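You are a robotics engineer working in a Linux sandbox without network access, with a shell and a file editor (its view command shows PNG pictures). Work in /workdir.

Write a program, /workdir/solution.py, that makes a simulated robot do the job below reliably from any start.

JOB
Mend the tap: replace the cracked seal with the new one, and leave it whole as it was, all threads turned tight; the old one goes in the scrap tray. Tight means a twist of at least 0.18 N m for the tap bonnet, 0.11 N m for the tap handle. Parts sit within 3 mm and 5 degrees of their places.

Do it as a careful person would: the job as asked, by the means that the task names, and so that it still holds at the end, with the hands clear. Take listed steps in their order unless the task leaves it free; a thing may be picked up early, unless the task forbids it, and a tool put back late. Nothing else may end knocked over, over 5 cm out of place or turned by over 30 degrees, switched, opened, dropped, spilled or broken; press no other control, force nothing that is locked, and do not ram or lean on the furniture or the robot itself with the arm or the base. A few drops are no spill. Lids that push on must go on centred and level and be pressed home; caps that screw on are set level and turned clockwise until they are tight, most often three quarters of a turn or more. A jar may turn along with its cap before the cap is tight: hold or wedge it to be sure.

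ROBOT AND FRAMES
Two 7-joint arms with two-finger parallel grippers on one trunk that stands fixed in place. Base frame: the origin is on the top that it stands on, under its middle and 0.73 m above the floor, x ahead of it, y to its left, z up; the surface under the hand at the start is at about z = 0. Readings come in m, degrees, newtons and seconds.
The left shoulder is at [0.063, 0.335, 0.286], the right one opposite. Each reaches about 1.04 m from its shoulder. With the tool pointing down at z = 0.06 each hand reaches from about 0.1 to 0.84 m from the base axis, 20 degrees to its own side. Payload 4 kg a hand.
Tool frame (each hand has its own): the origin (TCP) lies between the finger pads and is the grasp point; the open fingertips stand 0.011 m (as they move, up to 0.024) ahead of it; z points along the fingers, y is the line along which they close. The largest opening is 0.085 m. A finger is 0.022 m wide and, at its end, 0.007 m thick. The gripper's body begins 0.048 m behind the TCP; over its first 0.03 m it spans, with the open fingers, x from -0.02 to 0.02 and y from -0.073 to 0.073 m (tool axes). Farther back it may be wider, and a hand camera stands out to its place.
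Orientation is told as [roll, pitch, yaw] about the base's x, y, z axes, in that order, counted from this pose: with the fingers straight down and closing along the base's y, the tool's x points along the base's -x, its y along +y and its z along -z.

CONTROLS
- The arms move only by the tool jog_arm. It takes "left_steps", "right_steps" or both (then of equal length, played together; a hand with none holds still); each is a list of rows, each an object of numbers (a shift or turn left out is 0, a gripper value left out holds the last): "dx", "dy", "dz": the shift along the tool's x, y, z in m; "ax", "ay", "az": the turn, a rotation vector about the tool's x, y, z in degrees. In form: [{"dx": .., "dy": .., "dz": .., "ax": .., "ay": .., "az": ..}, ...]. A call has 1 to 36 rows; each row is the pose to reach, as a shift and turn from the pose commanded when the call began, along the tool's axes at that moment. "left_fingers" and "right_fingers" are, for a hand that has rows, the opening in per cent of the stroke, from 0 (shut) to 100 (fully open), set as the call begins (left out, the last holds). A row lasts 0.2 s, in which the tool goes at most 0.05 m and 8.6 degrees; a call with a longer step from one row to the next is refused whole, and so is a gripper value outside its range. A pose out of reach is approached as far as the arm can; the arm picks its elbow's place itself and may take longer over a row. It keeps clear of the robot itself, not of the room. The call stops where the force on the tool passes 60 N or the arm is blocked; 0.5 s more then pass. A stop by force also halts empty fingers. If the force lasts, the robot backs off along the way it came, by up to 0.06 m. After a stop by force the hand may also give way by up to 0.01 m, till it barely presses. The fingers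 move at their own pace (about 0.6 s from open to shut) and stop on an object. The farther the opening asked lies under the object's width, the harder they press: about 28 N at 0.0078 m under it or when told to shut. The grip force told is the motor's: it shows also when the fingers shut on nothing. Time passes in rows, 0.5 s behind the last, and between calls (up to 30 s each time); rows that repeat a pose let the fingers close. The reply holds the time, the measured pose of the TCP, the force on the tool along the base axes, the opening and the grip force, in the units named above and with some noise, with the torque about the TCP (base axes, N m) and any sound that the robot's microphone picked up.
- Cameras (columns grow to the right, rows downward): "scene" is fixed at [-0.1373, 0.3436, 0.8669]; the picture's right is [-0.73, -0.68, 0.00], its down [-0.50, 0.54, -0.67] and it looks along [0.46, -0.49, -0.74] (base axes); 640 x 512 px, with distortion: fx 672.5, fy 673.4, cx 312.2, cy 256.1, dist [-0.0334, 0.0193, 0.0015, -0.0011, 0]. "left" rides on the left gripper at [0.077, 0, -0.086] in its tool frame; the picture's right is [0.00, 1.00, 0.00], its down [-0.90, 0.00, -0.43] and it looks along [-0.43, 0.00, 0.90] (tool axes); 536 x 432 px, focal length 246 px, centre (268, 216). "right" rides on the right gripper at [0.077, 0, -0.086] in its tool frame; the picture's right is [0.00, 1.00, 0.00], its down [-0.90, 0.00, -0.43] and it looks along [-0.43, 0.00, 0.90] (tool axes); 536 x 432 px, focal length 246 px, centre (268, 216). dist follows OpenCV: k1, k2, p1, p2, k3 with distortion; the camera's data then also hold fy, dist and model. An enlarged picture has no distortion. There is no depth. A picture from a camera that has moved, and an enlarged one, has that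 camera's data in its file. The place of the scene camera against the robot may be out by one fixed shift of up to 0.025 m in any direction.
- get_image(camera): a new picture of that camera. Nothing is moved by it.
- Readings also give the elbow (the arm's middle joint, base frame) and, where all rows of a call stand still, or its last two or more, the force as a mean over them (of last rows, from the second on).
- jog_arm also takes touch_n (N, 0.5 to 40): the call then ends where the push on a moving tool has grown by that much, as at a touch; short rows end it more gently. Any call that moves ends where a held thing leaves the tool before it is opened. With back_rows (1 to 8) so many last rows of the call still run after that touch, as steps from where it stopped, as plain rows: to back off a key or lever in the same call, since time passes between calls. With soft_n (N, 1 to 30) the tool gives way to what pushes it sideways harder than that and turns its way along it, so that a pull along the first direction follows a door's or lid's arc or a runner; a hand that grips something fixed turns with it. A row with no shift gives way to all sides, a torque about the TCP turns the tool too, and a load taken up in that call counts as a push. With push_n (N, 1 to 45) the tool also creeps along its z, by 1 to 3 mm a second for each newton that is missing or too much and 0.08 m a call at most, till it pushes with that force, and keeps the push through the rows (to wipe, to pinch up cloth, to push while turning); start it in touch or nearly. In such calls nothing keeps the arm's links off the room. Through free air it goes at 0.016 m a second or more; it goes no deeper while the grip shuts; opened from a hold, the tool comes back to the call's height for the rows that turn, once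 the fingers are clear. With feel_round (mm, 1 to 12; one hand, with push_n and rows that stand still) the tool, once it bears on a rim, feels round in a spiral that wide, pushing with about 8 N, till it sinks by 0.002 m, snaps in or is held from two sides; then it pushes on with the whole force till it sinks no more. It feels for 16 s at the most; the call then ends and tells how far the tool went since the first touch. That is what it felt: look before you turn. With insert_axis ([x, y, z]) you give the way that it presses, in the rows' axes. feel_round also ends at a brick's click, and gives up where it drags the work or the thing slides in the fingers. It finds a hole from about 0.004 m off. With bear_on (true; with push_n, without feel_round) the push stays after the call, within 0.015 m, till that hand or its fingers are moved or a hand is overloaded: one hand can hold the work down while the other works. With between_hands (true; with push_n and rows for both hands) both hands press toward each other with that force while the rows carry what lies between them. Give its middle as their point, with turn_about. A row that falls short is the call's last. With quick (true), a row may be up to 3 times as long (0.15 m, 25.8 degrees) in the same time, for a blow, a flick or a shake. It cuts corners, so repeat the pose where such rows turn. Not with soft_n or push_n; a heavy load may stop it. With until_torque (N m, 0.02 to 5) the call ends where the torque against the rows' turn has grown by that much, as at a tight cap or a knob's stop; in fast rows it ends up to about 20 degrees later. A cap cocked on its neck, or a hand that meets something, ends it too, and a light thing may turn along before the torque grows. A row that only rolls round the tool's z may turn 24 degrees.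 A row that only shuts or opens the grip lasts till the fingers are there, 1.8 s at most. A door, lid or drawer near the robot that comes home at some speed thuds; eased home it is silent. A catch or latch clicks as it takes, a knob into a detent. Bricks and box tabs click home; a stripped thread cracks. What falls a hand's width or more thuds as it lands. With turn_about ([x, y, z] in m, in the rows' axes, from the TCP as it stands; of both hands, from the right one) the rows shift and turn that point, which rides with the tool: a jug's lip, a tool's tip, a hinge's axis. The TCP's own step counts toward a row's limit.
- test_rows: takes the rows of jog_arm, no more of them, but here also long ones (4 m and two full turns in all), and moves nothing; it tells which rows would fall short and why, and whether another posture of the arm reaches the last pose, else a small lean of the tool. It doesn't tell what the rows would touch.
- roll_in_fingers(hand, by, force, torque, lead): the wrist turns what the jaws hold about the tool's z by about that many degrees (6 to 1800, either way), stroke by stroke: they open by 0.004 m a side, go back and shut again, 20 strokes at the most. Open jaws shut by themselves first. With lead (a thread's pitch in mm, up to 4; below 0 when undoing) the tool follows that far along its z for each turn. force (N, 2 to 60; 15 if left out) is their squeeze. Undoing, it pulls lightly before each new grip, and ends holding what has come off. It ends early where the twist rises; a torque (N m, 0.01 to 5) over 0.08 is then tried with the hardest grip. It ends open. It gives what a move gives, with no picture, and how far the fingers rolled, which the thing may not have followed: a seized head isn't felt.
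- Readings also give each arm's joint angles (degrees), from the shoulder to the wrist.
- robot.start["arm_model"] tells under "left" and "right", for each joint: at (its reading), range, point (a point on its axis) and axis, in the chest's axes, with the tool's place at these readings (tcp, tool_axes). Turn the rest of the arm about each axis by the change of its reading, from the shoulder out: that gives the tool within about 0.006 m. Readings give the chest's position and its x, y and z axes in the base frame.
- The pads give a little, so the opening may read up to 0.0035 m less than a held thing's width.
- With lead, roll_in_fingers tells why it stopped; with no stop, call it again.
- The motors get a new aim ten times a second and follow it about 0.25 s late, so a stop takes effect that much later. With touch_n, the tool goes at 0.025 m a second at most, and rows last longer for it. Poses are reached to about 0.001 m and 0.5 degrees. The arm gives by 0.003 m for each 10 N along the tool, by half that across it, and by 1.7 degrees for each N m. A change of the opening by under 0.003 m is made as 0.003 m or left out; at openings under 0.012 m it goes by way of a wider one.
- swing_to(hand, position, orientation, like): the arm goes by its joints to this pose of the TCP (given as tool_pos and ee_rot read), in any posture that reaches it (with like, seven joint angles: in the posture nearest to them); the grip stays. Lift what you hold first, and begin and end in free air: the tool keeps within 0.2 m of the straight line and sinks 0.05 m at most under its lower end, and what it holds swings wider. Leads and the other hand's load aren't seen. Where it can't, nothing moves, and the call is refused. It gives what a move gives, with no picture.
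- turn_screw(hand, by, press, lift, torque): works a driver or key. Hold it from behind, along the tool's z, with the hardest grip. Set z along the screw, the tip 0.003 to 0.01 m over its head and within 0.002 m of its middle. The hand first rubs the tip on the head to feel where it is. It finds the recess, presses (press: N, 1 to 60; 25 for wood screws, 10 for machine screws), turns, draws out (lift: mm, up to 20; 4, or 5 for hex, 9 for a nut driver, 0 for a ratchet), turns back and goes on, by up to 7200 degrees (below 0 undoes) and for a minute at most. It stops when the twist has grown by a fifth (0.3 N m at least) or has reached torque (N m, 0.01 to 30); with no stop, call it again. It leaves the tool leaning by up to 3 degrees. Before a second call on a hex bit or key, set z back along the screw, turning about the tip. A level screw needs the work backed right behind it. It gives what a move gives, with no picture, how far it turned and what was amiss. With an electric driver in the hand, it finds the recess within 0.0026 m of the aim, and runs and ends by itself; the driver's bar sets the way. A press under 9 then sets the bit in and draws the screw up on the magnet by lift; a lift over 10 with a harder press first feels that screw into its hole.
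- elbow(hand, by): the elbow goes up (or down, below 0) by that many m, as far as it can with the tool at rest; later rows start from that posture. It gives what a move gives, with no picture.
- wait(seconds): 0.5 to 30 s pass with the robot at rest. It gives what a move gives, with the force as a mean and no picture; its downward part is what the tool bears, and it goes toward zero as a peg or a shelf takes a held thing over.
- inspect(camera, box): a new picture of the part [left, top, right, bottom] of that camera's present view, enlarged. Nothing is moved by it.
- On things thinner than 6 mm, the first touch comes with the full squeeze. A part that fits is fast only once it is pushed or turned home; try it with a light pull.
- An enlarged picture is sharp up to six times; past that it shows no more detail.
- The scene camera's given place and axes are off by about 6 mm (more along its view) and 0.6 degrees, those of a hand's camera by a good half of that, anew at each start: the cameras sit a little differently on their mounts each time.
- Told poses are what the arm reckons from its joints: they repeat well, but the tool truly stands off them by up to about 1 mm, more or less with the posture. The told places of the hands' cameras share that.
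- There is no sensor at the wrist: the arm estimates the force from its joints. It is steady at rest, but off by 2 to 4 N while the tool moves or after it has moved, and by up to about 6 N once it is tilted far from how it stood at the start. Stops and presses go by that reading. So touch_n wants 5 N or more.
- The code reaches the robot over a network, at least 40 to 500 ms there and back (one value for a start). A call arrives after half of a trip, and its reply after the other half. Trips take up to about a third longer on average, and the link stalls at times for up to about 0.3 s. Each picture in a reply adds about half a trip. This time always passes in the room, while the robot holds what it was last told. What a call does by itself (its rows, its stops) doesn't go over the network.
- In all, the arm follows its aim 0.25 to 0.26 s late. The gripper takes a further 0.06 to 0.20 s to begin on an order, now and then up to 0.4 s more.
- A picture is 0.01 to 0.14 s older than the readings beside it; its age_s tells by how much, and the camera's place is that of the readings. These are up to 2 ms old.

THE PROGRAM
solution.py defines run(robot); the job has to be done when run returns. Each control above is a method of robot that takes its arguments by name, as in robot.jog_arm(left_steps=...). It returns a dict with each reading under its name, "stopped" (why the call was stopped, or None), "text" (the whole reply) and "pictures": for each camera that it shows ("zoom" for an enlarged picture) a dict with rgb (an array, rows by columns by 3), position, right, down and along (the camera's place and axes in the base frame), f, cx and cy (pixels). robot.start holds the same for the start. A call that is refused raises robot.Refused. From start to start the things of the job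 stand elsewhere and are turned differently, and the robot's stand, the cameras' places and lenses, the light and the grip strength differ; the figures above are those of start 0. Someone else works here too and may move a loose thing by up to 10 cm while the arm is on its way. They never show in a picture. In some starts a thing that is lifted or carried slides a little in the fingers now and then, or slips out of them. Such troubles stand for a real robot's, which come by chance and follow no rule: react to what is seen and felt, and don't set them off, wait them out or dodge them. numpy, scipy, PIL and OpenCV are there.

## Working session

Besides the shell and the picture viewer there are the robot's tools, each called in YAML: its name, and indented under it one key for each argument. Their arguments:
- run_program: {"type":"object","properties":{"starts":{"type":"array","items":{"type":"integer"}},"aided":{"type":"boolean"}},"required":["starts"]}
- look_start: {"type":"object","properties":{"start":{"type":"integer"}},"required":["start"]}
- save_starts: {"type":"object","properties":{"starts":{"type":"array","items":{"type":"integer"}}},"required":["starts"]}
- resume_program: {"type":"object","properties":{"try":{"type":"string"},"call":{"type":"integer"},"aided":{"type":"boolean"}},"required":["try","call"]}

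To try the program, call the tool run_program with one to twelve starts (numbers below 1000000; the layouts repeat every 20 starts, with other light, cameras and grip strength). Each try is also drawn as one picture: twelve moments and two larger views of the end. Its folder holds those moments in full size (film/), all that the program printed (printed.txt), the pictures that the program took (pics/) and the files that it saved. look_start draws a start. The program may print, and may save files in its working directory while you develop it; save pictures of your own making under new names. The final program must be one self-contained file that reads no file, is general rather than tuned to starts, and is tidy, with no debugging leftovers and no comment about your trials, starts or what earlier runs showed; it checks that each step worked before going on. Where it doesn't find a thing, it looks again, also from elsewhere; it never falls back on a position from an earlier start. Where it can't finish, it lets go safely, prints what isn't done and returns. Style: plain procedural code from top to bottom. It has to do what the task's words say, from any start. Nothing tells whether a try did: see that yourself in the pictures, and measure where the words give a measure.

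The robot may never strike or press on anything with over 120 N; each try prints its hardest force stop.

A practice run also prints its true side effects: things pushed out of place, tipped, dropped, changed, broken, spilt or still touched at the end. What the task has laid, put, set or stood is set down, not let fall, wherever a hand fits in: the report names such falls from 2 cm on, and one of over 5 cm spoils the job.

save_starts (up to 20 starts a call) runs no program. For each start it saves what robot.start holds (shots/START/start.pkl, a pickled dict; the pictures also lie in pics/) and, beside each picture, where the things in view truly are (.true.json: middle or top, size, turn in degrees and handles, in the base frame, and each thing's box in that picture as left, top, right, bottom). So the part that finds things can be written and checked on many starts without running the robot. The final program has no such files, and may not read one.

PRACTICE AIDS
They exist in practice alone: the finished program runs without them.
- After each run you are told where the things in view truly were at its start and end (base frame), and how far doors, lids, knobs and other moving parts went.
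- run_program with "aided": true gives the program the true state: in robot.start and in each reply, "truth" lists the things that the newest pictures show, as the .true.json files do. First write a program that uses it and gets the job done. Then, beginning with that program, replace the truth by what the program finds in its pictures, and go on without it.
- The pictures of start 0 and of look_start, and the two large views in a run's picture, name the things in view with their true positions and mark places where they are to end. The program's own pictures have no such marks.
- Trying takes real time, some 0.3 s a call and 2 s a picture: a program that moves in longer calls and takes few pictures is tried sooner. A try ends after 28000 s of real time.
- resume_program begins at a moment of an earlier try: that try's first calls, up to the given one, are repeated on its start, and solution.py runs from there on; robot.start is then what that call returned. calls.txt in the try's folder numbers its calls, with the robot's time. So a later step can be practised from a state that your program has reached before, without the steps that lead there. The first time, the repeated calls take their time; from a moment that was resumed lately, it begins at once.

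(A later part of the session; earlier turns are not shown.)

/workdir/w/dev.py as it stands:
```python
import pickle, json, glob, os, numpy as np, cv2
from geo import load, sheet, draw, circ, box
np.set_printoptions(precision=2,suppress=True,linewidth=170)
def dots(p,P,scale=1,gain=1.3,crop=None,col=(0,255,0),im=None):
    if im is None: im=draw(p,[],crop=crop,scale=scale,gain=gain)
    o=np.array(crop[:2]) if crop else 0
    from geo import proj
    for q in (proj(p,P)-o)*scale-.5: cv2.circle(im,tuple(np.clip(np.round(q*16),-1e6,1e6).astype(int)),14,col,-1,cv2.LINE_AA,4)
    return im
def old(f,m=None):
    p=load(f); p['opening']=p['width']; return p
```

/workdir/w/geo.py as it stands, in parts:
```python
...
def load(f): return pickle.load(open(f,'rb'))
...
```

```bash
cd /workdir && f=$(ls -d runs/017*); cut -c1-210 $f/log.txt | awk 'NR<40 || NR>128' | head -150
```

```text
   1.1 #2   jog r overlook 4 [352.0, -150.0, 419.9] [0.0, 23.9, 0.1] F [-0.7, 2.1, 0.5] Tz 0.19 w 59.9 0.1 el 0.68  
   2.4 #3 wide 001_wide_right
   2.4 #4   jog l overlook 5 [351.8, 250.5, 420.4] [-0.1, 24.2, 4.4] F [-2.9, 0.2, -2.2] Tz -0.3 w 60.5 0.0 el 0.69  
   4.1 #5 wide 002_wide_left
   4.1 #6   jog r overlook 4 [390.1, -149.7, 420.1] [0.0, -0.1, 0.1] F [1.4, -0.5, 0.4] Tz 0.0 w 60.5 0.0 el 0.7  
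   5.6 #7 wide 003_wide_right
   5.6 #8   jog l overlook 5 [390.3, 249.6, 419.9] [0.3, 0.1, 4.4] F [-2.9, 0.4, -1.9] Tz -0.09 w 60.5 0.0 el 0.71  
   7.3 #9 wide 004_wide_left
   7.3 #9 survey [0.322, 0.135, -0.004] [0.245, -0.178, 1.826] [0.259, 0.045, 0.006]
   7.3 #10   jog l travel 11 [279.8, 550.1, 420.1] [0.1, 0.0, 80.0] F [-1.5, -1.0, -2.1] Tz -0.28 w 60.5 0.1 el 0.71  
  10.9 #11   jog r travel 10 [322.1, 135.7, 269.5] [0.0, 0.1, -0.3] F [-0.1, 0.5, 1.1] Tz 0.02 w 50.4 0.0 el 0.64  
  13.8 #12 wide 005_wide_right
  13.8 #13 cal right True [-4.3, -0.0, 5.3, 5.0, 4.3, 1.2] 006_cal_right
  13.8 #14 wide 007_wide_right
  13.8 #15 tap right [320.3, 130.4] -0.1 008_tap_right
  13.8 #15 unscrew ['right', 'handle']
  13.8 #16 plan right [320.0, 130.0, 178.0] [0.0, 0.0, 30.0] cost 0.6
  13.8 #17   jog r travel 14 [320.7, 130.4, 223.3] [0.1, 0.0, -90.1] F [0.5, 0.2, 0.1] Tz 0.04 w 43.1 0.1 el 0.64  
  18.5 #18   jog r feel_to 10 [320.5, 130.4, 177.8] [0.0, 0.0, -90.1] F [-0.4, -0.5, 1.5] Tz 0.11 w 43.1 0.1 el 0.62  
  21.0 #19   jog r set_finge 1 [320.2, 130.4, 178.1] [0.0, 0.0, -90.1] F [0.3, 1.0, 1.2] Tz 0.07 w 30.5 25.3 el 0.62  
  22.2 #20   jog r stroke 9 [320.0, 129.9, 178.5] [0.0, -0.4, 30.2] F [-1.7, 2.3, -6.3] Tz 0.01 w 30.5 25.5 el 0.53  
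  25.0 #21   jog r stroke 9 [319.9, 130.1, 178.5] [0.0, 0.3, -89.9] F [1.3, 0.6, 0.5] Tz 0.12 w 43.7 0.1 el 0.63  
  28.8 #22   jog r set_finge 1 [320.2, 130.1, 178.6] [0.0, 0.3, -89.8] F [1.2, 0.0, 1.3] Tz 0.19 w 30.5 24.6 el 0.63  
  29.7 #23   jog r stroke 9 [320.2, 129.9, 179.0] [0.0, -0.2, 30.4] F [-2.2, 1.3, -6.4] Tz 0.03 w 30.5 24.4 el 0.53  
  32.5 #24   jog r stroke 9 [320.5, 130.3, 179.5] [-0.3, 0.1, -89.9] F [-0.6, 1.5, 0.2] Tz 0.12 w 43.1 0.1 el 0.62  
  36.3 #25   jog r set_finge 1 [320.3, 130.4, 179.9] [0.0, -0.2, -90.0] F [0.7, 0.2, 3.2] Tz 0.1 w 30.5 25.5 el 0.62  
  37.3 #26   jog r stroke 9 [320.2, 130.0, 180.2] [0.0, -0.3, 29.9] F [0.9, 0.1, -4.9] Tz 0.01 w 30.5 25.2 el 0.54  
  40.0 #27   jog r stroke 9 [320.5, 130.1, 179.4] [-0.3, 0.0, -90.0] F [0.8, -0.1, 0.4] Tz 0.01 w 43.1 0.1 el 0.62  
  43.4 #28   jog r set_finge 1 [320.3, 130.1, 179.6] [-0.2, 0.0, -90.0] F [-0.8, -0.1, 1.0] Tz 0.04 w 30.5 25.0 el 0.62  
  44.6 #29   jog r stroke 9 [320.4, 130.1, 179.9] [-0.1, -0.4, 30.0] F [-0.1, 0.8, -8.1] Tz -0.03 w 30.5 25.8 el 0.55  
  47.4 #30   jog r stroke 9 [319.9, 130.2, 180.1] [0.2, 0.2, -90.0] F [2.3, -0.1, 1.8] Tz 0.12 w 43.1 0.0 el 0.62  
  50.8 #31   jog r set_finge 1 [320.2, 130.2, 180.2] [0.3, 0.2, -90.0] F [2.9, -0.3, 1.9] Tz 0.05 w 30.0 24.6 el 0.62  
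  51.9 #32   jog r stroke 9 [320.4, 130.4, 180.6] [0.0, -0.4, 30.1] F [1.1, 1.5, -5.1] Tz 0.14 w 30.0 24.0 el 0.55  
  54.7 #33   jog r stroke 9 [319.9, 130.6, 179.9] [0.1, -0.3, -90.1] F [1.0, 1.1, 0.6] Tz 0.05 w 43.1 0.0 el 0.62  
  58.1 #34   jog r set_finge 1 [320.2, 130.6, 179.9] [0.1, -0.3, -90.0] F [2.2, 0.8, 1.8] Tz 0.05 w 30.5 25.5 el 0.62  
  59.3 #35   jog r stroke 9 [320.1, 130.2, 180.3] [0.0, -0.5, 30.2] F [-2.2, 1.3, -5.7] Tz 0.17 w 30.5 24.8 el 0.56  
  62.1 #36   jog r stroke 9 [320.2, 130.4, 180.8] [-0.1, 0.0, -90.1] F [-0.4, -0.2, 0.6] Tz 0.01 w 43.1 0.1 el 0.62  
  65.9 #37   jog r set_finge 1 [320.3, 130.4, 180.8] [-0.2, 0.0, -90.0] F [-0.8, 0.0, 0.8] Tz 0.01 w 30.5 25.9 el 0.62  
  67.1 #38   jog r stroke 9 [320.1, 129.9, 181.1] [-0.1, -0.4, 30.0] F [1.1, 0.3, -6.9] Tz 0.04 w 30.5 26.1 el 0.56  
 246.5 #124 scrap_old_seal []
 246.5 #125   jog r travel 20 [278.3, -551.2, 418.2] [0.0, 0.2, -80.1] F [0.4, 0.7, 0.2] Tz 0.01 w 47.3 0.0 el 0.71  
 251.6 #126 plan left [320.0, 130.0, 112.0] [0.0, 0.0, 0.0] cost 1.1
 251.6 #127   jog l travel 13 [318.7, 130.3, 268.6] [-0.1, 0.1, -0.3] F [-1.7, 1.6, -1.1] Tz -0.13 w 50.4 0.1 el 0.7  
 255.0 #128 wide 015_wide_left
 255.0 #129 cal left True [4.2, 1.6, -1.6, -1.5, -4.2, 3.0] 016_cal_left
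 255.0 #130 wide 017_wide_left
 255.0 #131 tap left [322.7, 129.3] -0.2 018_tap_left
 255.0 #132   jog l travel 4 [322.3, 130.3, 163.2] [0.2, -0.1, 0.2] F [-2.2, 0.4, -0.5] Tz -0.19 w 33.3 0.1 el 0.69  
 257.4 #133 see cracked seal match 0.81 moved [-1.6, -0.2, 0.7] err ([1.1, -1.0, 0.2], 'tilt', 0) 019_see_cracked_seal
 257.4 #134   jog l feel_to 11 [322.9, 129.4, 112.5] [0.2, 0.0, 0.2] F [-2.4, -0.5, -0.5] Tz -0.01 w 33.3 0.0 el 0.68  
 260.3 #135   jog l set_finge 1 [322.9, 129.4, 112.4] [0.2, 0.0, 0.2] F [-2.0, -0.8, -0.7] Tz -0.03 w 20.7 26.8 el 0.68  
 261.3 #136   jog l feel_to 11 [322.9, 129.4, 167.2] [0.2, -0.1, 0.2] F [-1.6, 0.3, -1.5] Tz -0.11 w 20.7 27.2 el 0.69  
 264.1 #137 plan left [245.0, -178.0, 30.0] [0.0, 0.0, 0.0] cost 0.0
 264.1 #138   jog l travel 12 [245.2, -177.5, 130.3] [0.1, 0.0, 0.2] F [-2.5, 0.0, -0.1] Tz -0.22 w 20.7 27.2 el 0.6  
 267.4 #139 wide 020_wide_left
 267.4 #140   jog l scrap_old 3 [244.7, -177.8, 64.8] [0.1, 0.0, 0.2] F [-1.0, -0.3, -1.3] Tz -0.13 w 20.7 27.4 el 0.57  
 268.7 #141   jog l feel_to 10 [245.4, -178.1, 30.3] [0.1, 0.0, -0.3] F [-1.5, 0.2, -0.3] Tz -0.01 w 20.7 26.5 el 0.56 stopped in row 10 (left hand): the force on the tool changed by as much as was asked; the c
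 271.6 #142   jog l set_finge 1 [245.4, -178.1, 30.2] [0.1, 0.0, -0.3] F [-1.0, -0.1, -0.9] Tz -0.02 w 33.9 0.0 el 0.56  
 272.6 #143   jog l scrap_old 3 [245.2, -177.8, 90.2] [0.0, 0.0, 0.2] F [-2.2, -0.2, -1.7] Tz 0.0 w 33.9 0.2 el 0.59  
 273.7 #144 see cracked seal match 0.89 moved [-1.3, -0.3, 1.1] err ([0.8, -1.4, 0.6], 'tilt', 0) 021_see_cracked_seal
 273.7 #144 fit_new_seal []
 273.7 #144 pick_up ['new seal']
 273.7 #145   jog l travel 21 [277.7, 550.7, 419.1] [0.2, 0.2, 80.3] F [-2.5, -0.8, -0.5] Tz 0.0 w 33.9 0.0 el 0.71  
 279.0 #146 plan right [259.0, 45.0, 27.0] [0.0, 0.0, -45.0] cost 1.0
 279.0 #147   jog r travel 19 [259.0, 45.0, 75.8] [-0.1, 0.0, -45.1] F [1.0, 1.5, -0.1] Tz 0.07 w 33.9 0.0 el 0.62  
 283.8 #148 see new seal match 0.96 moved [-0.3, -5.6, 0.1] err ([-0.2, 1.5, -0.4], 'tilt', 0) 022_see_new_seal
 283.8 #149   jog r pick_up 2 [258.4, 38.9, 45.7] [-0.1, 0.0, -45.0] F [1.1, 0.6, 1.6] Tz -0.02 w 33.9 0.0 el 0.61  
 284.9 #150   jog r feel_to 4 [259.0, 39.2, 25.6] [-0.2, 0.0, -45.1] F [0.7, 0.9, 2.1] Tz 0.09 w 33.9 0.1 el 0.6  
 286.3 #151 see new seal match 0.84 moved [-0.2, -0.0, -0.0] err ([-0.4, 1.5, -0.4], 'tilt', 0) 023_see_new_seal
 286.3 #152   jog r pick_up 2 [259.1, 39.4, 26.0] [-0.1, 0.0, -45.1] F [0.8, 0.8, 2.1] Tz 0.09 w 33.9 0.1 el 0.6  
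 287.4 #153   jog r set_finge 1 [258.3, 38.6, 26.0] [-0.1, 0.0, -45.1] F [1.2, 1.4, 0.2] Tz -0.01 w 16.8 18.0 el 0.6  
 288.9 #154   jog r pick_up 2 [257.9, 39.4, 46.0] [-0.1, 0.0, -45.1] F [1.8, 1.8, 1.4] Tz 0.24 w 16.8 18.1 el 0.61  
 289.9 #154 put_on_stud ['right']
 289.9 #155 plan right [321.0, 130.0, 112.0] [0.0, -0.0, 0.0] cost 1.1
 289.9 #156   jog r travel 12 [319.8, 130.0, 165.5] [0.0, -0.1, 0.0] F [1.4, 0.6, 0.1] Tz 0.05 w 16.8 18.5 el 0.59  
 293.2 #157 held new seal True [0.4, 0.0, 20.4] [-0.0, -0.2] was [0.4, 0.0, 20.4] err ([-1.6, 0.0, -0.9], 'tilt', 1) 024_held_new_seal
 293.2 #158   jog r bring_ove 2 [319.8, 129.9, 165.7] [0.0, -0.1, -0.1] F [1.3, 0.6, 0.1] Tz 0.05 w 16.8 18.8 el 0.59  
 294.6 #159   jog r feel_to 20 [320.2, 130.3, 136.5] [0.0, 0.0, -0.1] F [0.2, 0.4, 1.9] Tz 0.14 w 20.4 26.6 el 0.58 stopped in row 12 (right hand): the force on the tool changed by as much as was asked; the com
 297.6 #160   jog r put_on_st 2 [321.0, 129.9, 166.5] [0.0, 0.0, 0.4] F [0.7, 0.0, -0.4] Tz 0.05 w 20.4 27.2 el 0.59  
 298.6 #161 plan right [321.0, 130.0, 112.0] [0.0, -0.0, 0.0] cost 1.1
 298.6 #162   jog r travel 2 [321.0, 129.8, 166.3] [0.0, 0.0, 0.4] F [0.8, -0.2, -0.3] Tz 0.06 w 20.4 27.1 el 0.59  
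 299.6 #163 held new seal False [-0.4, -0.3, 19.3] [0.6, -0.6] was [0.4, 0.0, 20.4] err ([-0.6, 0.5, 0.0], 'tilt', 1) 025_held_new_seal
 299.6 #164   jog r bring_ove 2 [320.6, 130.7, 165.3] [0.0, 0.7, -0.1] F [0.4, -0.2, 0.3] Tz 0.04 w 20.4 27.1 el 0.59  
 300.7 #165 held new seal True [-0.5, -0.3, 19.3] [0.7, -0.8] was [-0.4, -0.3, 19.3] err ([-0.1, 0.4, -0.0], 'tilt', 1) 026_held_new_seal
 300.7 #166   jog r bring_ove 2 [319.5, 129.8, 165.4] [0.0, 0.7, -0.1] F [1.5, 0.6, 0.8] Tz -0.05 w 20.4 26.9 el 0.59  
 301.9 #167   jog r feel_to 20 [319.6, 130.0, 111.1] [-0.1, 0.7, -0.1] F [0.7, 0.1, 3.5] Tz 0.06 w 20.4 27.0 el 0.57 stopped in row 20 (right hand): the force on the tool changed by as much as was asked; the co
 306.6 #168   jog r set_finge 1 [319.6, 130.0, 110.9] [-0.1, 0.7, -0.1] F [1.0, 0.7, 2.3] Tz 0.07 w 33.6 0.0 el 0.57  
 307.6 #169   jog r fit_new_s 3 [319.7, 130.1, 161.3] [0.0, 0.7, -0.1] F [1.5, 0.4, 0.1] Tz 0.13 w 33.6 0.0 el 0.59  
 308.8 #170 see new seal match 0.79 moved [-0.5, 0.1, 0.3] err ([-1.2, 0.2, -0.2], 'tilt', 0) 027_see_new_seal
 308.8 #171 plan right [320.0, 130.0, 106.0] [0.0, 0.0, 30.0] cost 4.9
 308.8 #171 pick_up ['bonnet']
 308.8 #172 plan right [180.0, 102.0, 28.0] [0.0, 0.0, 0.0] cost 0.0
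 308.8 #173   jog r travel 9 [179.9, 101.7, 77.2] [0.0, -0.1, 0.2] F [1.4, 0.7, 0.6] Tz 0.04 w 47.6 0.1 el 0.6  
 311.9 #174 see bonnet match 0.70 moved [0.1, -0.1, -0.8] err ([-0.3, -0.2, -1.3], 'tilt', 0) 028_see_bonnet
 311.9 #175   jog r pick_up 2 [179.6, 101.4, 54.8] [0.0, -0.1, 0.2] F [1.6, 1.2, 0.7] Tz 0.07 w 47.6 0.0 el 0.59  
 313.0 #176   jog r feel_to 6 [180.2, 101.8, 26.1] [0.0, -0.1, 0.2] F [2.1, 0.8, 1.4] Tz 0.05 w 47.6 0.2 el 0.57  
 314.8 #177 see bonnet match 0.84 moved [0.4, 0.2, 0.0] err ([0.0, -0.0, -1.3], 'tilt', 0) 029_see_bonnet
 314.8 #178   jog r pick_up 2 [180.5, 101.9, 26.5] [0.0, -0.1, 0.2] F [2.1, 0.8, 1.4] Tz 0.05 w 47.6 0.1 el 0.57  
 315.9 #179   jog r set_finge 1 [180.6, 101.8, 26.4] [0.0, -0.1, 0.2] F [1.9, 0.7, 2.1] Tz 0.06 w 34.7 27.4 el 0.57  
 317.1 #180   jog r pick_up 2 [180.7, 101.5, 47.1] [0.0, -0.1, 0.2] F [1.3, 0.4, -1.7] Tz 0.27 w 34.7 27.6 el 0.58  
 318.0 #180 put_on_stud ['right']
 318.0 #181 plan right [321.0, 130.0, 110.0] [0.0, -0.6, 30.0] cost 1.9
 318.0 #182   jog r travel 10 [320.8, 130.1, 167.2] [0.1, -0.8, 30.0] F [1.9, 0.5, -0.2] Tz 0.11 w 34.7 27.8 el 0.58  
 320.9 #183 held bonnet True [0.8, -0.2, 15.5] [-1.0, -0.1] was [0.6, 0.0, 15.7] err ([0.4, -0.3, -0.3], 'tilt', 1) 030_held_bonnet
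 320.9 #184   jog r bring_ove 2 [320.5, 130.1, 167.1] [0.1, -0.8, 30.0] F [1.8, 0.7, -0.2] Tz 0.11 w 34.7 27.5 el 0.58  
 322.0 #185   jog r feel_to 21 [320.7, 130.2, 108.5] [0.2, -1.2, 30.0] F [1.7, 1.1, 0.4] Tz 0.22 w 34.7 28.2 el 0.56 stopped in row 21 (right hand): the force on the tool changed by as much as was asked; the co
 327.1 #185 screw_on ['right']
 327.1 #186   jog r screw_on 17 [320.3, 129.6, 108.1] [0.0, -1.2, -90.0] F [0.1, 0.4, 1.2] Tz 0.21 w 34.7 27.7 el 0.59  
 331.0 #187   jog r set_finge 1 [320.5, 129.7, 107.0] [0.0, -1.2, -90.0] F [0.5, 0.9, 1.6] Tz -0.11 w 47.3 0.1 el 0.59  
 332.0 #188   jog r screw_on 2 [320.6, 130.0, 109.8] [0.0, -0.4, -90.0] F [0.8, 1.1, 0.1] Tz -0.11 w 47.3 0.1 el 0.6  
 333.0 #189   jog r stroke 9 [320.3, 130.3, 109.0] [0.0, 0.0, 30.0] F [1.1, 0.7, 1.4] Tz 0.08 w 47.3 0.0 el 0.5  
 336.1 #190   jog r set_finge 1 [320.4, 130.3, 108.9] [0.0, 0.0, 30.0] F [1.3, 0.6, 1.6] Tz 0.08 w 34.7 27.7 el 0.5  
 337.3 #191   jog r stroke 9 [320.2, 130.1, 108.6] [0.0, 0.1, -90.1] F [2.3, 0.7, -0.1] Tz 0.13 w 34.7 27.9 el 0.6  
 340.0 #192   jog r stroke 9 [320.2, 130.2, 109.1] [-0.1, 0.2, 30.0] F [0.8, 1.1, 0.1] Tz 0.11 w 47.3 0.1 el 0.5  
 342.9 #193   jog r set_finge 1 [320.1, 130.1, 109.0] [0.0, -0.3, 30.0] F [1.3, -0.3, 0.8] Tz 0.0 w 34.7 27.7 el 0.5  
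 344.1 #194   jog r stroke 9 [320.2, 130.4, 108.6] [0.0, 0.0, -90.1] F [1.8, 0.3, 1.7] Tz 0.18 w 34.7 27.6 el 0.6  
 346.9 #195   jog r stroke 9 [320.1, 130.1, 108.6] [0.1, -0.1, 30.1] F [1.1, 0.1, 0.0] Tz 0.27 w 47.3 0.1 el 0.5  
 350.0 #196   jog r set_finge 1 [320.3, 129.9, 108.7] [0.1, -0.1, 30.1] F [1.3, -0.6, 1.2] Tz 0.22 w 34.7 27.6 el 0.5  
 351.2 #197   jog r stroke 9 [320.4, 130.3, 108.4] [0.0, 0.0, -90.2] F [2.3, 0.5, 0.9] Tz 0.06 w 34.7 28.1 el 0.6  
 353.9 #198   jog r stroke 9 [320.1, 130.1, 107.7] [0.0, -0.2, 30.1] F [0.6, -0.2, -0.4] Tz 0.08 w 47.3 0.1 el 0.5  
 357.0 #199   jog r set_finge 1 [320.1, 130.2, 107.9] [0.0, -0.2, 30.1] F [1.0, -0.4, -0.1] Tz 0.09 w 34.7 27.4 el 0.5  
 358.0 #200   jog r stroke 9 [320.3, 130.4, 107.5] [-0.1, -0.1, -90.0] F [3.8, 1.1, 0.4] Tz 0.25 w 34.7 27.9 el 0.6  
 360.7 #201   jog r stroke 9 [320.3, 130.5, 107.7] [0.0, 0.2, 29.8] F [1.2, 0.7, -0.3] Tz 0.15 w 47.3 0.0 el 0.5  
 363.7 #202   jog r set_finge 1 [320.4, 130.3, 107.7] [0.0, 0.2, 29.8] F [0.8, 0.6, -1.5] Tz 0.09 w 34.7 27.8 el 0.5  
 364.8 #203   jog r stroke 9 [320.3, 130.2, 107.3] [-0.1, -0.1, -90.1] F [2.6, 1.1, 1.2] Tz -0.16 w 34.7 27.3 el 0.6  
 367.6 #204   jog r stroke 9 [320.8, 130.3, 106.6] [0.1, -0.1, 29.8] F [1.4, 1.2, 0.7] Tz 0.16 w 47.3 0.0 el 0.5  
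 370.5 #205   jog r set_finge 1 [320.7, 130.5, 106.7] [0.1, -0.1, 29.8] F [1.4, 2.7, 0.8] Tz 0.23 w 34.7 28.1 el 0.5  
 371.7 #206   jog r stroke 9 [320.3, 130.0, 106.4] [0.0, -0.1, -90.1] F [2.0, 0.0, 1.2] Tz 0.1 w 34.7 27.1 el 0.6  
 374.4 #207   jog r stroke 9 [320.2, 130.1, 106.2] [0.0, 0.0, 29.8] F [-0.1, 0.8, 1.2] Tz 0.03 w 47.3 0.1 el 0.5  
 377.4 #208   jog r set_finge 1 [320.3, 129.9, 106.3] [-0.1, 0.0, 29.8] F [0.7, -2.0, 2.7] Tz -0.02 w 34.7 27.7 el 0.5  
 378.5 #209   jog r stroke 14 [320.4, 130.0, 105.9] [-0.1, 0.0, -89.8] F [1.6, 1.1, 1.1] Tz -0.02 w 34.7 27.6 el 0.57  
 381.9 #210   jog r stroke 9 [320.7, 129.6, 106.0] [0.0, -0.1, 29.9] F [-0.4, -0.3, -0.1] Tz 0.29 w 47.3 0.0 el 0.45  
 385.6 #211   jog r set_finge 1 [320.5, 130.0, 106.2] [-0.3, -0.1, 29.8] F [-0.4, 2.8, 0.5] Tz 0.15 w 34.7 27.7 el 0.45  
 386.7 #212   jog r stroke 14 [320.4, 129.6, 105.7] [-0.1, 0.0, -89.9] F [1.1, -0.3, 0.8] Tz 0.13 w 34.7 27.5 el 0.52  
 390.1 #213   jog r stroke 9 [320.4, 129.9, 105.7] [0.1, 0.1, 30.1] F [1.1, 1.3, -0.5] Tz 0.03 w 47.3 0.1 el 0.44  
 393.7 #214   jog r set_finge 1 [320.4, 129.8, 105.8] [0.1, 0.1, 30.1] F [1.1, 0.4, 0.7] Tz 0.06 w 34.7 27.6 el 0.44  
 394.9 #215   jog r stroke 14 [320.1, 130.3, 105.2] [0.1, -0.3, -90.0] F [1.5, 0.1, 2.1] Tz 0.29 w 33.9 25.5 el 0.53  
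 398.3 #216   jog r stroke 9 [320.2, 130.1, 105.1] [-0.2, -0.2, 30.2] F [1.4, 0.5, 0.2] Tz 0.23 w 47.3 0.0 el 0.45  
 402.0 #217   jog r set_finge 1 [320.2, 130.2, 105.3] [-0.2, -0.2, 30.1] F [0.6, -0.1, 0.4] Tz 0.2 w 33.9 25.2 el 0.45  
 403.0 #218   jog r stroke 14 [320.2, 130.4, 105.3] [0.0, 0.0, -90.1] F [0.2, 1.0, 0.5] Tz -0.05 w 33.9 25.4 el 0.52  
 406.4 #219   jog r stroke 9 [320.1, 129.9, 105.6] [-0.1, -0.1, 30.0] F [-0.4, 0.3, -0.6] Tz -0.09 w 47.6 0.0 el 0.44  
 410.1 #220   jog r set_finge 1 [320.0, 130.0, 105.7] [0.0, -0.1, 30.0] F [0.4, 0.6, -0.5] Tz 0.03 w 33.9 24.8 el 0.44  
 411.3 #221   jog r stroke 14 [320.2, 130.4, 105.2] [-0.1, -0.1, -90.0] F [1.1, 0.3, 0.8] Tz -0.15 w 33.9 25.2 el 0.51  
 415.4 #222   jog r stroke 9 [320.2, 129.7, 106.1] [0.1, 0.2, 30.0] F [1.6, 0.0, 0.3] Tz 0.1 w 47.6 0.0 el 0.44  
 419.0 #223   jog r set_finge 1 [320.2, 129.7, 106.2] [0.1, 0.1, 29.9] F [1.2, 0.1, 2.9] Tz 0.1 w 33.9 27.6 el 0.44  
 420.7 #224   jog r stroke 14 [320.3, 130.4, 105.0] [0.0, -0.3, -90.0] F [0.5, 1.1, -0.2] Tz 0.0 w 33.9 27.7 el 0.52  
 424.1 #225   jog r stroke 9 [320.0, 130.1, 105.8] [0.1, -0.1, 30.1] F [0.9, 0.5, 1.1] Tz -0.1 w 47.6 0.1 el 0.45  
 427.7 #226   jog r set_finge 1 [320.2, 129.9, 106.0] [0.0, -0.1, 30.0] F [0.8, -0.1, 1.1] Tz -0.13 w 33.9 27.6 el 0.45  
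 428.8 #227   jog r stroke 14 [320.2, 130.1, 104.8] [0.2, -0.1, -90.2] F [0.8, 1.7, 0.1] Tz -0.11 w 34.4 27.7 el 0.52  
 432.9 #228   jog r stroke 9 [319.7, 130.1, 106.2] [-0.2, -0.1, 30.0] F [0.9, 0.3, 1.6] Tz 0.18 w 46.8 0.0 el 0.44  
```

View /workdir/runs/017_start0/film.png

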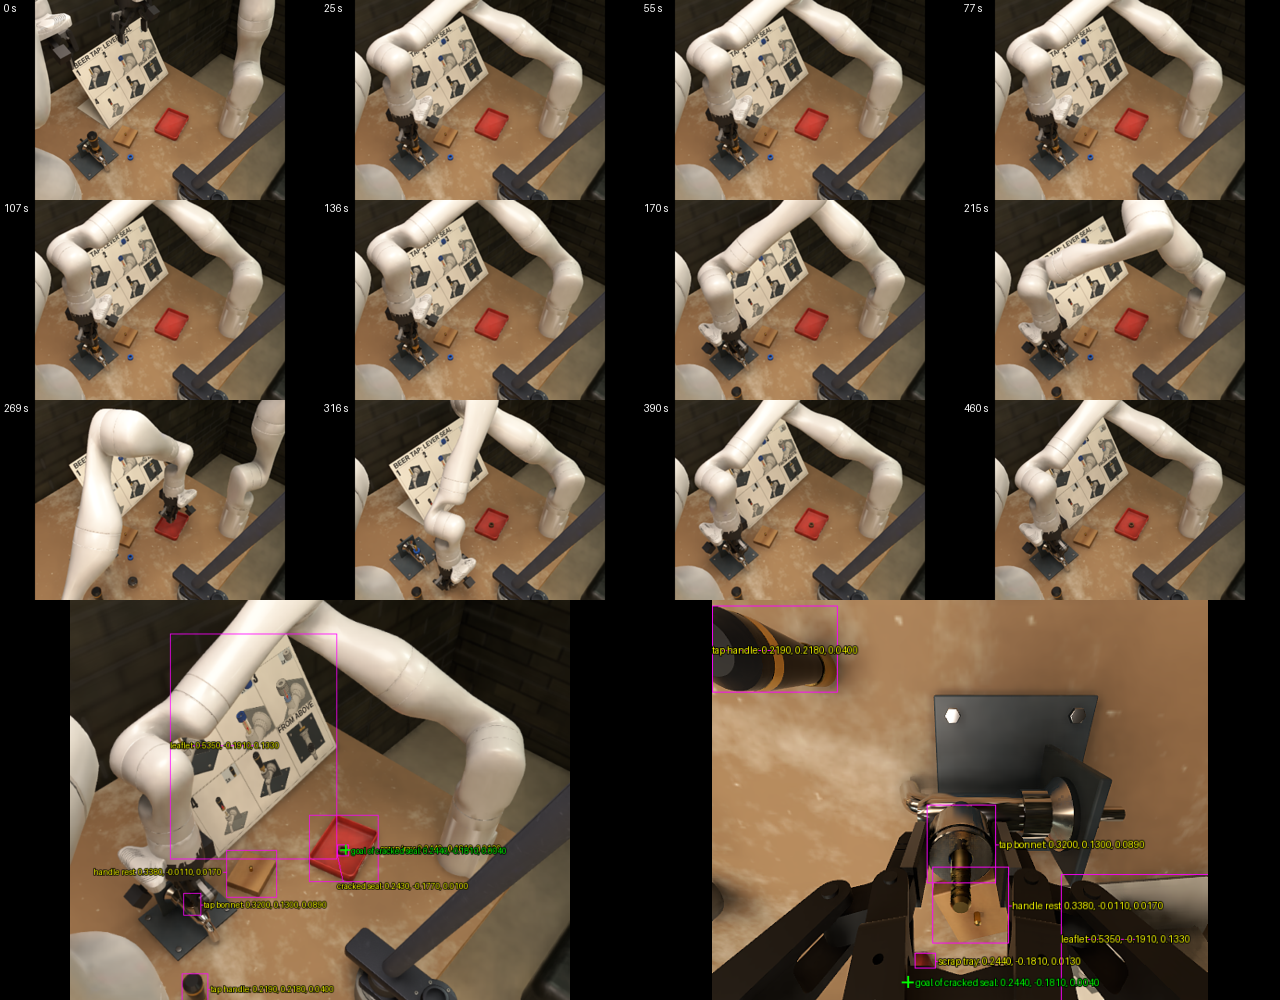

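```bash
cd /workdir && cat runs/017_start0/printed.txt | tail -20; python3 - <<'E'
import pickle
p=pickle.load(open('runs/017_start0/030_held_bonnet.pkl','rb'))
for t in p['truth']: print(t)
p=pickle.load(open('runs/017_start0/031_wide_left.pkl','rb'))
print(p.keys())
E
cat w/geo.py; cat w/t9.py
```

```text
Stopped: Unfinished('the bonnet does not get tight'). Not done: screw on the bonnet, screw on the handle
{'name': 'new seal', 'centre': [0.321, 0.13, 0.092], 'size': [0.021, 0.021, 0.011], 'yaw': -136.0, 'tilt': 0, 'foot_top_z': [0.086, 0.097]}
{'name': 'tap bonnet', 'centre': [0.32, 0.13, 0.152], 'size': [0.035, 0.035, 0.023], 'yaw': -87.0, 'tilt': 1, 'foot_top_z': [0.14, 0.164]}
{'name': 'tap handle', 'centre': [0.219, 0.218, 0.04], 'size': [0.031, 0.031, 0.079], 'yaw': -113.0, 'tilt': 0, 'foot_top_z': [0.0, 0.079]}
{'name': 'cracked seal', 'centre': [0.243, -0.177, 0.01], 'size': [0.021, 0.021, 0.011], 'yaw': -91.0, 'tilt': 0, 'foot_top_z': [0.004, 0.015]}
{'name': 'drip scrap', 'top': [0.244, -0.181, 0.004], 'size': [0.124, 0.094], 'yaw': -76.0}
{'name': 'handle rest', 'centre': [0.338, -0.011, 0.017], 'size': [0.08, 0.07, 0.033], 'yaw': -69.0, 'tilt': 0, 'foot_top_z': [0.0, 0.033]}
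{'name': 'scrap tray', 'centre': [0.244, -0.181, 0.013], 'size': [0.13, 0.1, 0.025], 'yaw': -76.0, 'tilt': 0, 'foot_top_z': [0.0, 0.025]}
{'name': 'leaflet', 'centre': [0.535, -0.191, 0.133], 'size': [0.42, 0.193, 0.265], 'yaw': -84.0, 'tilt': 0, 'foot_top_z': [0.0, 0.265]}
dict_keys(['position', 'right', 'down', 'along', 'f', 'cx', 'cy', 'age_s', 'rgb', 'tool', 'opening', 'truth'])
import numpy as np, pickle, cv2, json
from PIL import Image, ImageDraw
def load(f): return pickle.load(open(f,'rb'))
def ray(p,u,v):
    d=p['along']+p['right']*(u-p['cx'])/p['f']+p['down']*(v-p['cy'])/p['f']; return d/np.linalg.norm(d)
def proj(p,P):
    d=np.asarray(P,float)-p['position']; z=d@p['along']
    return np.stack([p['cx']+p['f']*(d@p['right'])/z,p['cy']+p['f']*(d@p['down'])/z],-1)
def tri(obs):
    A=np.zeros((3,3));b=np.zeros(3)
    for p,u,v in obs:
        d=ray(p,u,v);M=np.eye(3)-np.outer(d,d);A+=M;b+=M@p['position']
    return np.linalg.solve(A,b)
def onz(p,u,v,z):
    d=ray(p,u,v); return p['position']+d*(z-p['position'][2])/d[2]
def box(lo,hi):
    c=np.array([[x,y,z] for x in (lo[0],hi[0]) for y in (lo[1],hi[1]) for z in (lo[2],hi[2])])
    return [c[[i,j]] for i in range(8) for j in range(i+1,8) if bin(i^j).count('1')==1]
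def circ(c,r,n=60):
    a=np.linspace(0,2*np.pi,n); return np.array(c)+np.stack([r*np.cos(a),r*np.sin(a),0*a],1)
def draw(p,curves,crop=None,scale=2,gain=1.0):
    im=np.clip(p["rgb"]*float(gain),0,255).astype(np.uint8); H,W=im.shape[:2]
    x0,y0,x1,y1=crop or (0,0,W,H)
    im=cv2.resize(im[y0:y1,x0:x1],None,fx=scale,fy=scale,interpolation=cv2.INTER_CUBIC)
    for c in curves:
        q=(proj(p,c)-[x0,y0])*scale-0.5
        cv2.polylines(im,[np.round(q*16).astype(np.int32)],False,(0,255,0),1,cv2.LINE_AA,4)
    return im
def sheet(ims,cols,out='/workdir/w/m.png'):
    h=max(i.shape[0] for i in ims);w=max(i.shape[1] for i in ims)
    W=np.zeros((h*((len(ims)+cols-1)//cols),w*cols,3),np.uint8)
    for k,i in enumerate(ims): W[h*(k//cols):h*(k//cols)+i.shape[0],w*(k%cols):w*(k%cols)+i.shape[1]]=i
    Image.fromarray(W).save(out)
exec(open('all.py').read())
from dev import *; from t4 import rzmap, peaks
R='../runs/017_start0/'
p=load(R+'027_see_new_seal.pkl'); c=np.array([.3202,.1301,0])
rs=np.arange(.001,.006,.00005); zs=np.arange(.105,.133,.0001); peaks(rzmap(p,c,rs,zs,170),rs,zs,5); print(); peaks(rzmap(p,c,rs,zs,70),rs,zs,6)
STUD=dict(profile=[(4,0),(4,28.3),(2.7,30)],bore=0,rims=[(4,28.3),(2.7,30)],flanks=[((4,1),(4,27),16)])
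ims=[]
for f in ('027_see_new_seal','019_see_cracked_seal','025_held_new_seal'):
    p=load(R+f+'.pkl'); cc=c+[0,0,.113]; s,sc=best_shift(p,*outline(p,STUD,cc,UP),grid(.0003,.004,.004,0),3)
    q,a,m=fit_part(p,STUD,cc+s,UP,[.003,.003,.0001,.001,.001,.001]); print((q-cc)*1000,m); ims.append(dots(p,outline(p,STUD,q,a)[0]))
sheet(ims,3)
```

```bash
cd /workdir && ls runs | head -16; for r in 010 011 012 013; do f=$(ls -d runs/${r}* | head -1); echo == $f; tail -22 $f/printed.txt | cut -c1-230; done
```

```text
002_start0
003_start0
004_start0
005_start0
006_start0
007_start0
008_start0
009_start0
010_start0
011_start0
012_start0
013_start14
013_start2
013_start8
013_start9
014_start0
== runs/010_start0
 t 294.6 [0.3199, 0.1309, 0.1699] [-0.3, -0.2, 0.0] F [-1.6, -1.0, -2.7] Tz -0.26 w 0.0347 26.1 |  
 t 297.4 [0.3196, 0.1308, 0.17] [0.3, 0.2, -180.0] F [-1.5, -0.2, -2.0] Tz -0.21 w 0.0347 25.6 |  
 t 298.2 [0.3196, 0.1304, 0.1593] [0.1, 0.2, -179.8] F [-2.0, -0.6, -1.2] Tz -0.13 w 0.0347 25.6 |  
   TRUE tap bonnet [0.319, 0.131, 0.142] 88.0 0 [0.13, 0.154]
insert t 302.5 [0.3204, 0.1298, 0.1114] [0.2, 0.2, -179.7] F [-0.6, -0.3, -1.1] Tz -0.19 w 0.0347 25.5 | stopped in row 18 (left hand): the force on the tool changed by as muc 
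   TRUE tap bonnet [0.32, 0.13, 0.094] 88.0 0 [0.082, 0.105]
turn t 306.2 [0.3204, 0.1292, 0.111] [-0.1, 0.2, 75.5] F [-2.0, 0.9, -1.1] Tz -0.02 w 0.0347 25.9 | stopped in row 10 (left hand): the torque grew by the amount asked; th 
   TRUE tap bonnet [0.32, 0.13, 0.093] -17.0 0 [0.082, 0.105]
wait t 307.9 [0.3205, 0.1292, 0.111] [-0.1, 0.2, 75.6] F [-2.3, 1.7, -0.7] Tz -0.03 w 0.0347 25.3 |  
== runs/011_start0
open t 359.0 [0.3209, 0.1307, 0.1066] [-0.2, 0.0, 81.6] F [-1.3, 0.4, -0.9] Tz 0.01 w 0.0459 0.1 |  
wait t 360.5 [0.3208, 0.1308, 0.1065] [-0.2, 0.0, 81.6] F [-1.1, 0.2, -0.9] Tz 0.01 w 0.0459 0.1 |  
   TRUE tap bonnet [0.32, 0.13, 0.089] 72.0 0 [0.078, 0.101]
grip t 363.2 [0.3206, 0.1296, 0.1062] [-0.2, 0.0, 90.2] F [-1.9, 0.1, -0.7] Tz -0.1 w 0.0344 24.8 |  
wait t 364.8 [0.3206, 0.1296, 0.1062] [-0.2, 0.0, 90.0] F [-2.3, 0.2, -0.8] Tz -0.17 w 0.0344 24.7 |  
nudge t 365.6 [0.3206, 0.1297, 0.1062] [-0.2, 0.0, 89.4] F [-2.3, -0.3, -0.4] Tz -0.12 w 0.0339 24.8 |  
nudge t 366.3 [0.3207, 0.1297, 0.1062] [-0.2, 0.0, 88.4] F [-1.7, -0.4, -0.4] Tz -0.01 w 0.0339 23.9 |  
nudge t 367.1 [0.3207, 0.1298, 0.1062] [-0.2, 0.0, 87.8] F [-1.3, -0.2, 0.7] Tz 0.19 w 0.0339 23.5 |  
nudge t 367.9 [0.3207, 0.1298, 0.1062] [-0.2, 0.1, 86.9] F [-1.9, 0.0, -0.7] Tz 0.34 w 0.0339 23.9 |  
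nudge t 368.6 [0.3207, 0.13, 0.1062] [-0.2, 0.1, 85.7] F [0.0, 0.8, -1.2] Tz 0.19 w 0.0339 24.4 |  
nudge t 369.4 [0.3207, 0.13, 0.1062] [-0.2, 0.1, 85.0] F [-1.3, -0.3, -1.9] Tz 0.53 w 0.0339 23.3 |  
nudge t 370.1 [0.3207, 0.1301, 0.1062] [-0.2, 0.1, 84.3] F [-2.4, -0.8, -1.2] Tz 0.48 w 0.0339 23.8 |  
nudge t 370.9 [0.3206, 0.13, 0.1061] [-0.2, 0.0, 83.4] F [0.2, 1.3, -1.8] Tz 0.46 w 0.0339 23.1 |  
nudge t 371.7 [0.3205, 0.1296, 0.1061] [-0.3, 0.0, 81.9] F [-0.3, 1.7, -0.3] Tz 0.43 w 0.0339 24.0 |  
nudge t 372.4 [0.3205, 0.1296, 0.1061] [-0.3, 0.0, 81.1] F [-2.2, 1.4, 0.3] Tz 0.22 w 0.0344 24.7 |  
   TRUE tap bonnet [0.32, 0.13, 0.089] 70.0 0 [0.078, 0.101]
more t 374.1 [0.3206, 0.1297, 0.1061] [-0.3, -0.1, 71.0] F [1.3, 1.1, -2.7] Tz 0.26 w 0.0347 25.8 |  
   TRUE tap bonnet [0.32, 0.13, 0.089] 70.0 0 [0.078, 0.101]
more t 375.8 [0.3206, 0.1295, 0.1061] [-0.3, -0.1, 60.6] F [-1.2, 1.2, -0.4] Tz 0.06 w 0.0344 25.3 |  
   TRUE tap bonnet [0.32, 0.13, 0.089] 70.0 0 [0.078, 0.101]
more t 377.4 [0.321, 0.1299, 0.1062] [-0.3, -0.2, 51.0] F [0.8, 0.9, -0.1] Tz 0.37 w 0.0344 24.6 |  
   TRUE tap bonnet [0.32, 0.13, 0.089] 69.0 0 [0.078, 0.101]
== runs/012_start0
turn4 t 433.2 [0.3207, 0.1291, 0.1828] [-0.2, -0.2, -0.3] F [1.0, -1.2, -0.2] Tz -0.06 w 0.0305 27.3 |  
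   TRUE tap handle [0.32, 0.13, 0.158] 98.0 0 [0.118, 0.197]
turn8 t 467.8 [0.3206, 0.129, 0.1807] [-0.3, -0.3, -0.2] F [-0.3, -1.2, -1.4] Tz -0.24 w 0.0305 27.1 |  
   TRUE tap handle [0.32, 0.13, 0.155] 98.0 0 [0.116, 0.195]
turn12 t 499.6 [0.3208, 0.1299, 0.1784] [0.1, -0.3, 176.0] F [-0.2, -0.1, -1.4] Tz -0.17 w 0.0305 27.7 | stopped in row 2 (left hand): the torque grew by the amount asked; the 
   TRUE tap handle [0.32, 0.13, 0.154] -74.0 0 [0.114, 0.193]
wait t 501.3 [0.3208, 0.1299, 0.1784] [0.1, -0.2, 176.0] F [0.5, -0.5, -1.5] Tz -0.14 w 0.0305 28.0 |  
open t 502.2 [0.3207, 0.1299, 0.1784] [0.1, -0.3, 176.0] F [-1.4, 0.4, -0.1] Tz 0.12 w 0.0465 0.0 |  
   TRUE tap handle [0.32, 0.13, 0.154] -74.0 0 [0.114, 0.193]
grip t 506.3 [0.3204, 0.1301, 0.179] [-0.3, -0.1, 90.0] F [1.3, 1.2, -1.4] Tz -0.24 w 0.0305 28.1 |  
wait t 507.9 [0.3204, 0.1301, 0.179] [-0.3, -0.1, 90.0] F [1.3, 1.2, -1.4] Tz -0.25 w 0.0305 27.9 |  
nudge t 508.6 [0.3204, 0.1301, 0.179] [-0.4, 0.0, 89.4] F [2.0, 0.6, -1.0] Tz 0.08 w 0.0305 28.2 |  
nudge t 509.4 [0.3204, 0.1301, 0.179] [-0.4, -0.1, 87.8] F [1.6, -0.7, 0.2] Tz 0.09 w 0.0305 27.9 |  
nudge t 510.2 [0.3204, 0.1301, 0.179] [-0.4, -0.1, 86.1] F [2.2, 0.2, 0.0] Tz -0.04 w 0.0305 27.5 |  
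nudge t 510.9 [0.3204, 0.1301, 0.179] [-0.4, -0.1, 84.5] F [3.0, 0.3, -0.3] Tz -0.07 w 0.0305 28.1 |  
nudge t 511.7 [0.3205, 0.1301, 0.179] [-0.4, -0.1, 83.0] F [2.1, -0.8, -0.8] Tz 0.09 w 0.0305 27.8 |  
nudge t 512.5 [0.3205, 0.1301, 0.179] [-0.4, -0.1, 81.9] F [2.5, -0.3, 0.1] Tz 0.05 w 0.0305 27.8 |  
   TRUE tap handle [0.32, 0.13, 0.154] -82.0 0 [0.114, 0.193]
more t 514.1 [0.3209, 0.1304, 0.1789] [-0.3, -0.2, 62.5] F [2.1, -0.1, -1.0] Tz 0.5 w 0.03 28.0 |  
   TRUE tap handle [0.32, 0.13, 0.154] -82.0 0 [0.114, 0.193]
more t 515.8 [0.3202, 0.1291, 0.1791] [-0.3, -0.4, 42.4] F [0.9, -0.7, -1.6] Tz 0.47 w 0.03 27.8 |  
   TRUE tap handle [0.32, 0.13, 0.154] -82.0 0 [0.114, 0.193]
== runs/013_start14
```

```bash
cd /workdir && sed -n 148,156p runs/017_start0/calls.txt | cut -c1-160; cat > solution.py <<'E'
import pickle, numpy as np
def run(robot):
    def j(tag, rows, **k):
        r = robot.jog_arm(right_steps=rows, **k); print(tag, r['right_tool_pos'], r['right_width'], r['right_finger_force'], r['right_ft_force'], r['stopped']); return r
    for w in (19.5, 18.5, 17.5, 16, 14):
        j('shut %s' % w, [{}], right_fingers=w / .85)
        j('lift', [dict(dz=-.005)] * 2)
        z = robot.inspect(camera='right', box=[208, 200, 328, 297]); p = z['pictures']['zoom']; pickle.dump(p, open('s%s.pkl' % w, 'wb'))
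        print([t for t in z.get('truth', []) if t['name'] == 'new seal'])
        j('down', [dict(dz=.005)] * 2)
        j('open', [{}], right_fingers=40)
E
```

```text
148 283.8 s inspect
149 284.9 s jog_arm
150 286.3 s jog_arm
151 286.3 s inspect
152 287.4 s jog_arm
153 288.9 s jog_arm
154 289.9 s jog_arm
155 290.1 s test_rows
156 293.2 s jog_arm
```

resume_program:
  try: "017_start0"
  call: 152
  aided: true

```text
start 0: the program ran to its end; ended at 309 s after 25 calls; force stops 0; side effects: none; picture: runs/018_start0/film.png
truly, at the start (base frame, m): new seal middle [0.259, 0.038, 0.006], turned -177.0 degrees; tap bonnet middle [0.32, 0.13, 0.089], turned -90.0 degrees; tap handle middle [0.32, 0.13, 0.154], turned -90.0 degrees; drip scrap top [0.244, -0.181, 0.004], turned -76.0 degrees; leaflet middle [0.535, -0.191, 0.133], turned -84.0 degrees; handle rest middle [0.338, -0.011, 0.017], turned -69.0 degrees; scrap tray middle [0.244, -0.181, 0.013], turned -76.0 degrees
truly, at the end (base frame, m): new seal middle [0.259, 0.037, 0.006], turned -180.0 degrees; tap bonnet middle [0.18, 0.102, 0.012], turned -117.0 degrees; tap handle middle [0.219, 0.218, 0.04], turned -113.0 degrees; cracked seal middle [0.243, -0.177, 0.01], turned -91.0 degrees; drip scrap top [0.244, -0.181, 0.004], turned -76.0 degrees; handle rest middle [0.338, -0.011, 0.017], turned -69.0 degrees; scrap tray middle [0.244, -0.181, 0.013], turned -76.0 degrees; leaflet middle [0.535, -0.191, 0.133], turned -84.0 degrees
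shut 19.5 [0.2583, 0.0387, 0.0264] 0.0204 2.7 [1.2, 1.4, 0.2] None
lift [0.2586, 0.0394, 0.0315] 0.0204 2.7 [1.0, 0.9, 0.3] None
[{'name': 'new seal', 'centre': [0.259, 0.038, 0.013], 'size': [0.021, 0.021, 0.011], 'yaw': -179.0, 'tilt': 6, 'foot_top_z': [0.006, 0.02]}]
down [0.2583, 0.0384, 0.0261] 0.0204 3.0 [1.5, 1.0, 1.4] None
open [0.2584, 0.0385, 0.0262] 0.0339 0.1 [1.5, 0.9, 1.3] None
shut 18.5 [0.2584, 0.0384, 0.0262] 0.0196 3.1 [1.5, 1.0, 1.5] None
lift [0.2585, 0.0394, 0.0311] 0.0196 3.7 [0.7, 1.0, 0.0] None
[{'name': 'new seal', 'centre': [0.259, 0.038, 0.011], 'size': [0.021, 0.021, 0.011], 'yaw': -179.0, 'tilt': 1, 'foot_top_z': [0.005, 0.016]}]
down [0.2583, 0.039, 0.026] 0.0196 3.1 [1.2, 0.2, -0.9] None
open [0.2583, 0.0389, 0.026] 0.0344 0.2 [1.0, 0.0, -0.8] None
shut 17.5 [0.2583, 0.0389, 0.026] 0.0193 4.1 [1.0, 0.1, -0.8] None
lift [0.2591, 0.0393, 0.0315] 0.0193 4.2 [0.6, 1.1, 0.4] None
[{'name': 'new seal', 'centre': [0.259, 0.038, 0.011], 'size': [0.021, 0.021, 0.011], 'yaw': -180.0, 'tilt': 0, 'foot_top_z': [0.005, 0.016]}]
down [0.2584, 0.0385, 0.026] 0.0193 4.6 [0.5, 0.6, -0.1] None
open [0.2585, 0.0385, 0.026] 0.0339 0.1 [0.3, 0.7, -0.1] None
shut 16 [0.2582, 0.0387, 0.026] 0.0185 7.7 [1.6, 0.6, -0.6] None
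lift [0.2588, 0.0391, 0.031] 0.0185 7.4 [2.3, 0.6, -0.3] None
[{'name': 'new seal', 'centre': [0.26, 0.038, 0.011], 'size': [0.021, 0.021, 0.011], 'yaw': -180.0, 'tilt': 1, 'foot_top_z': [0.005, 0.016]}]
down [0.2582, 0.0388, 0.026] 0.0185 7.6 [0.3, 0.7, -0.2] None
open [0.2582, 0.0388, 0.026] 0.0344 0.0 [0.3, 0.8, -0.3] None
shut 14 [0.2582, 0.0388, 0.026] 0.0176 12.3 [1.4, -0.1, 1.1] None
lift [0.2582, 0.0384, 0.0315] 0.0176 11.6 [0.9, 1.0, 1.0] None
[{'name': 'new seal', 'centre': [0.259, 0.037, 0.011], 'size': [0.021, 0.021, 0.011], 'yaw': -180.0, 'tilt': 0, 'foot_top_z': [0.006, 0.017]}]
down [0.258, 0.0385, 0.026] 0.0176 11.9 [0.6, -0.2, 0.8] None
open [0.258, 0.0385, 0.0259] 0.0344 0.0 [0.7, -0.2, 0.9] None
```

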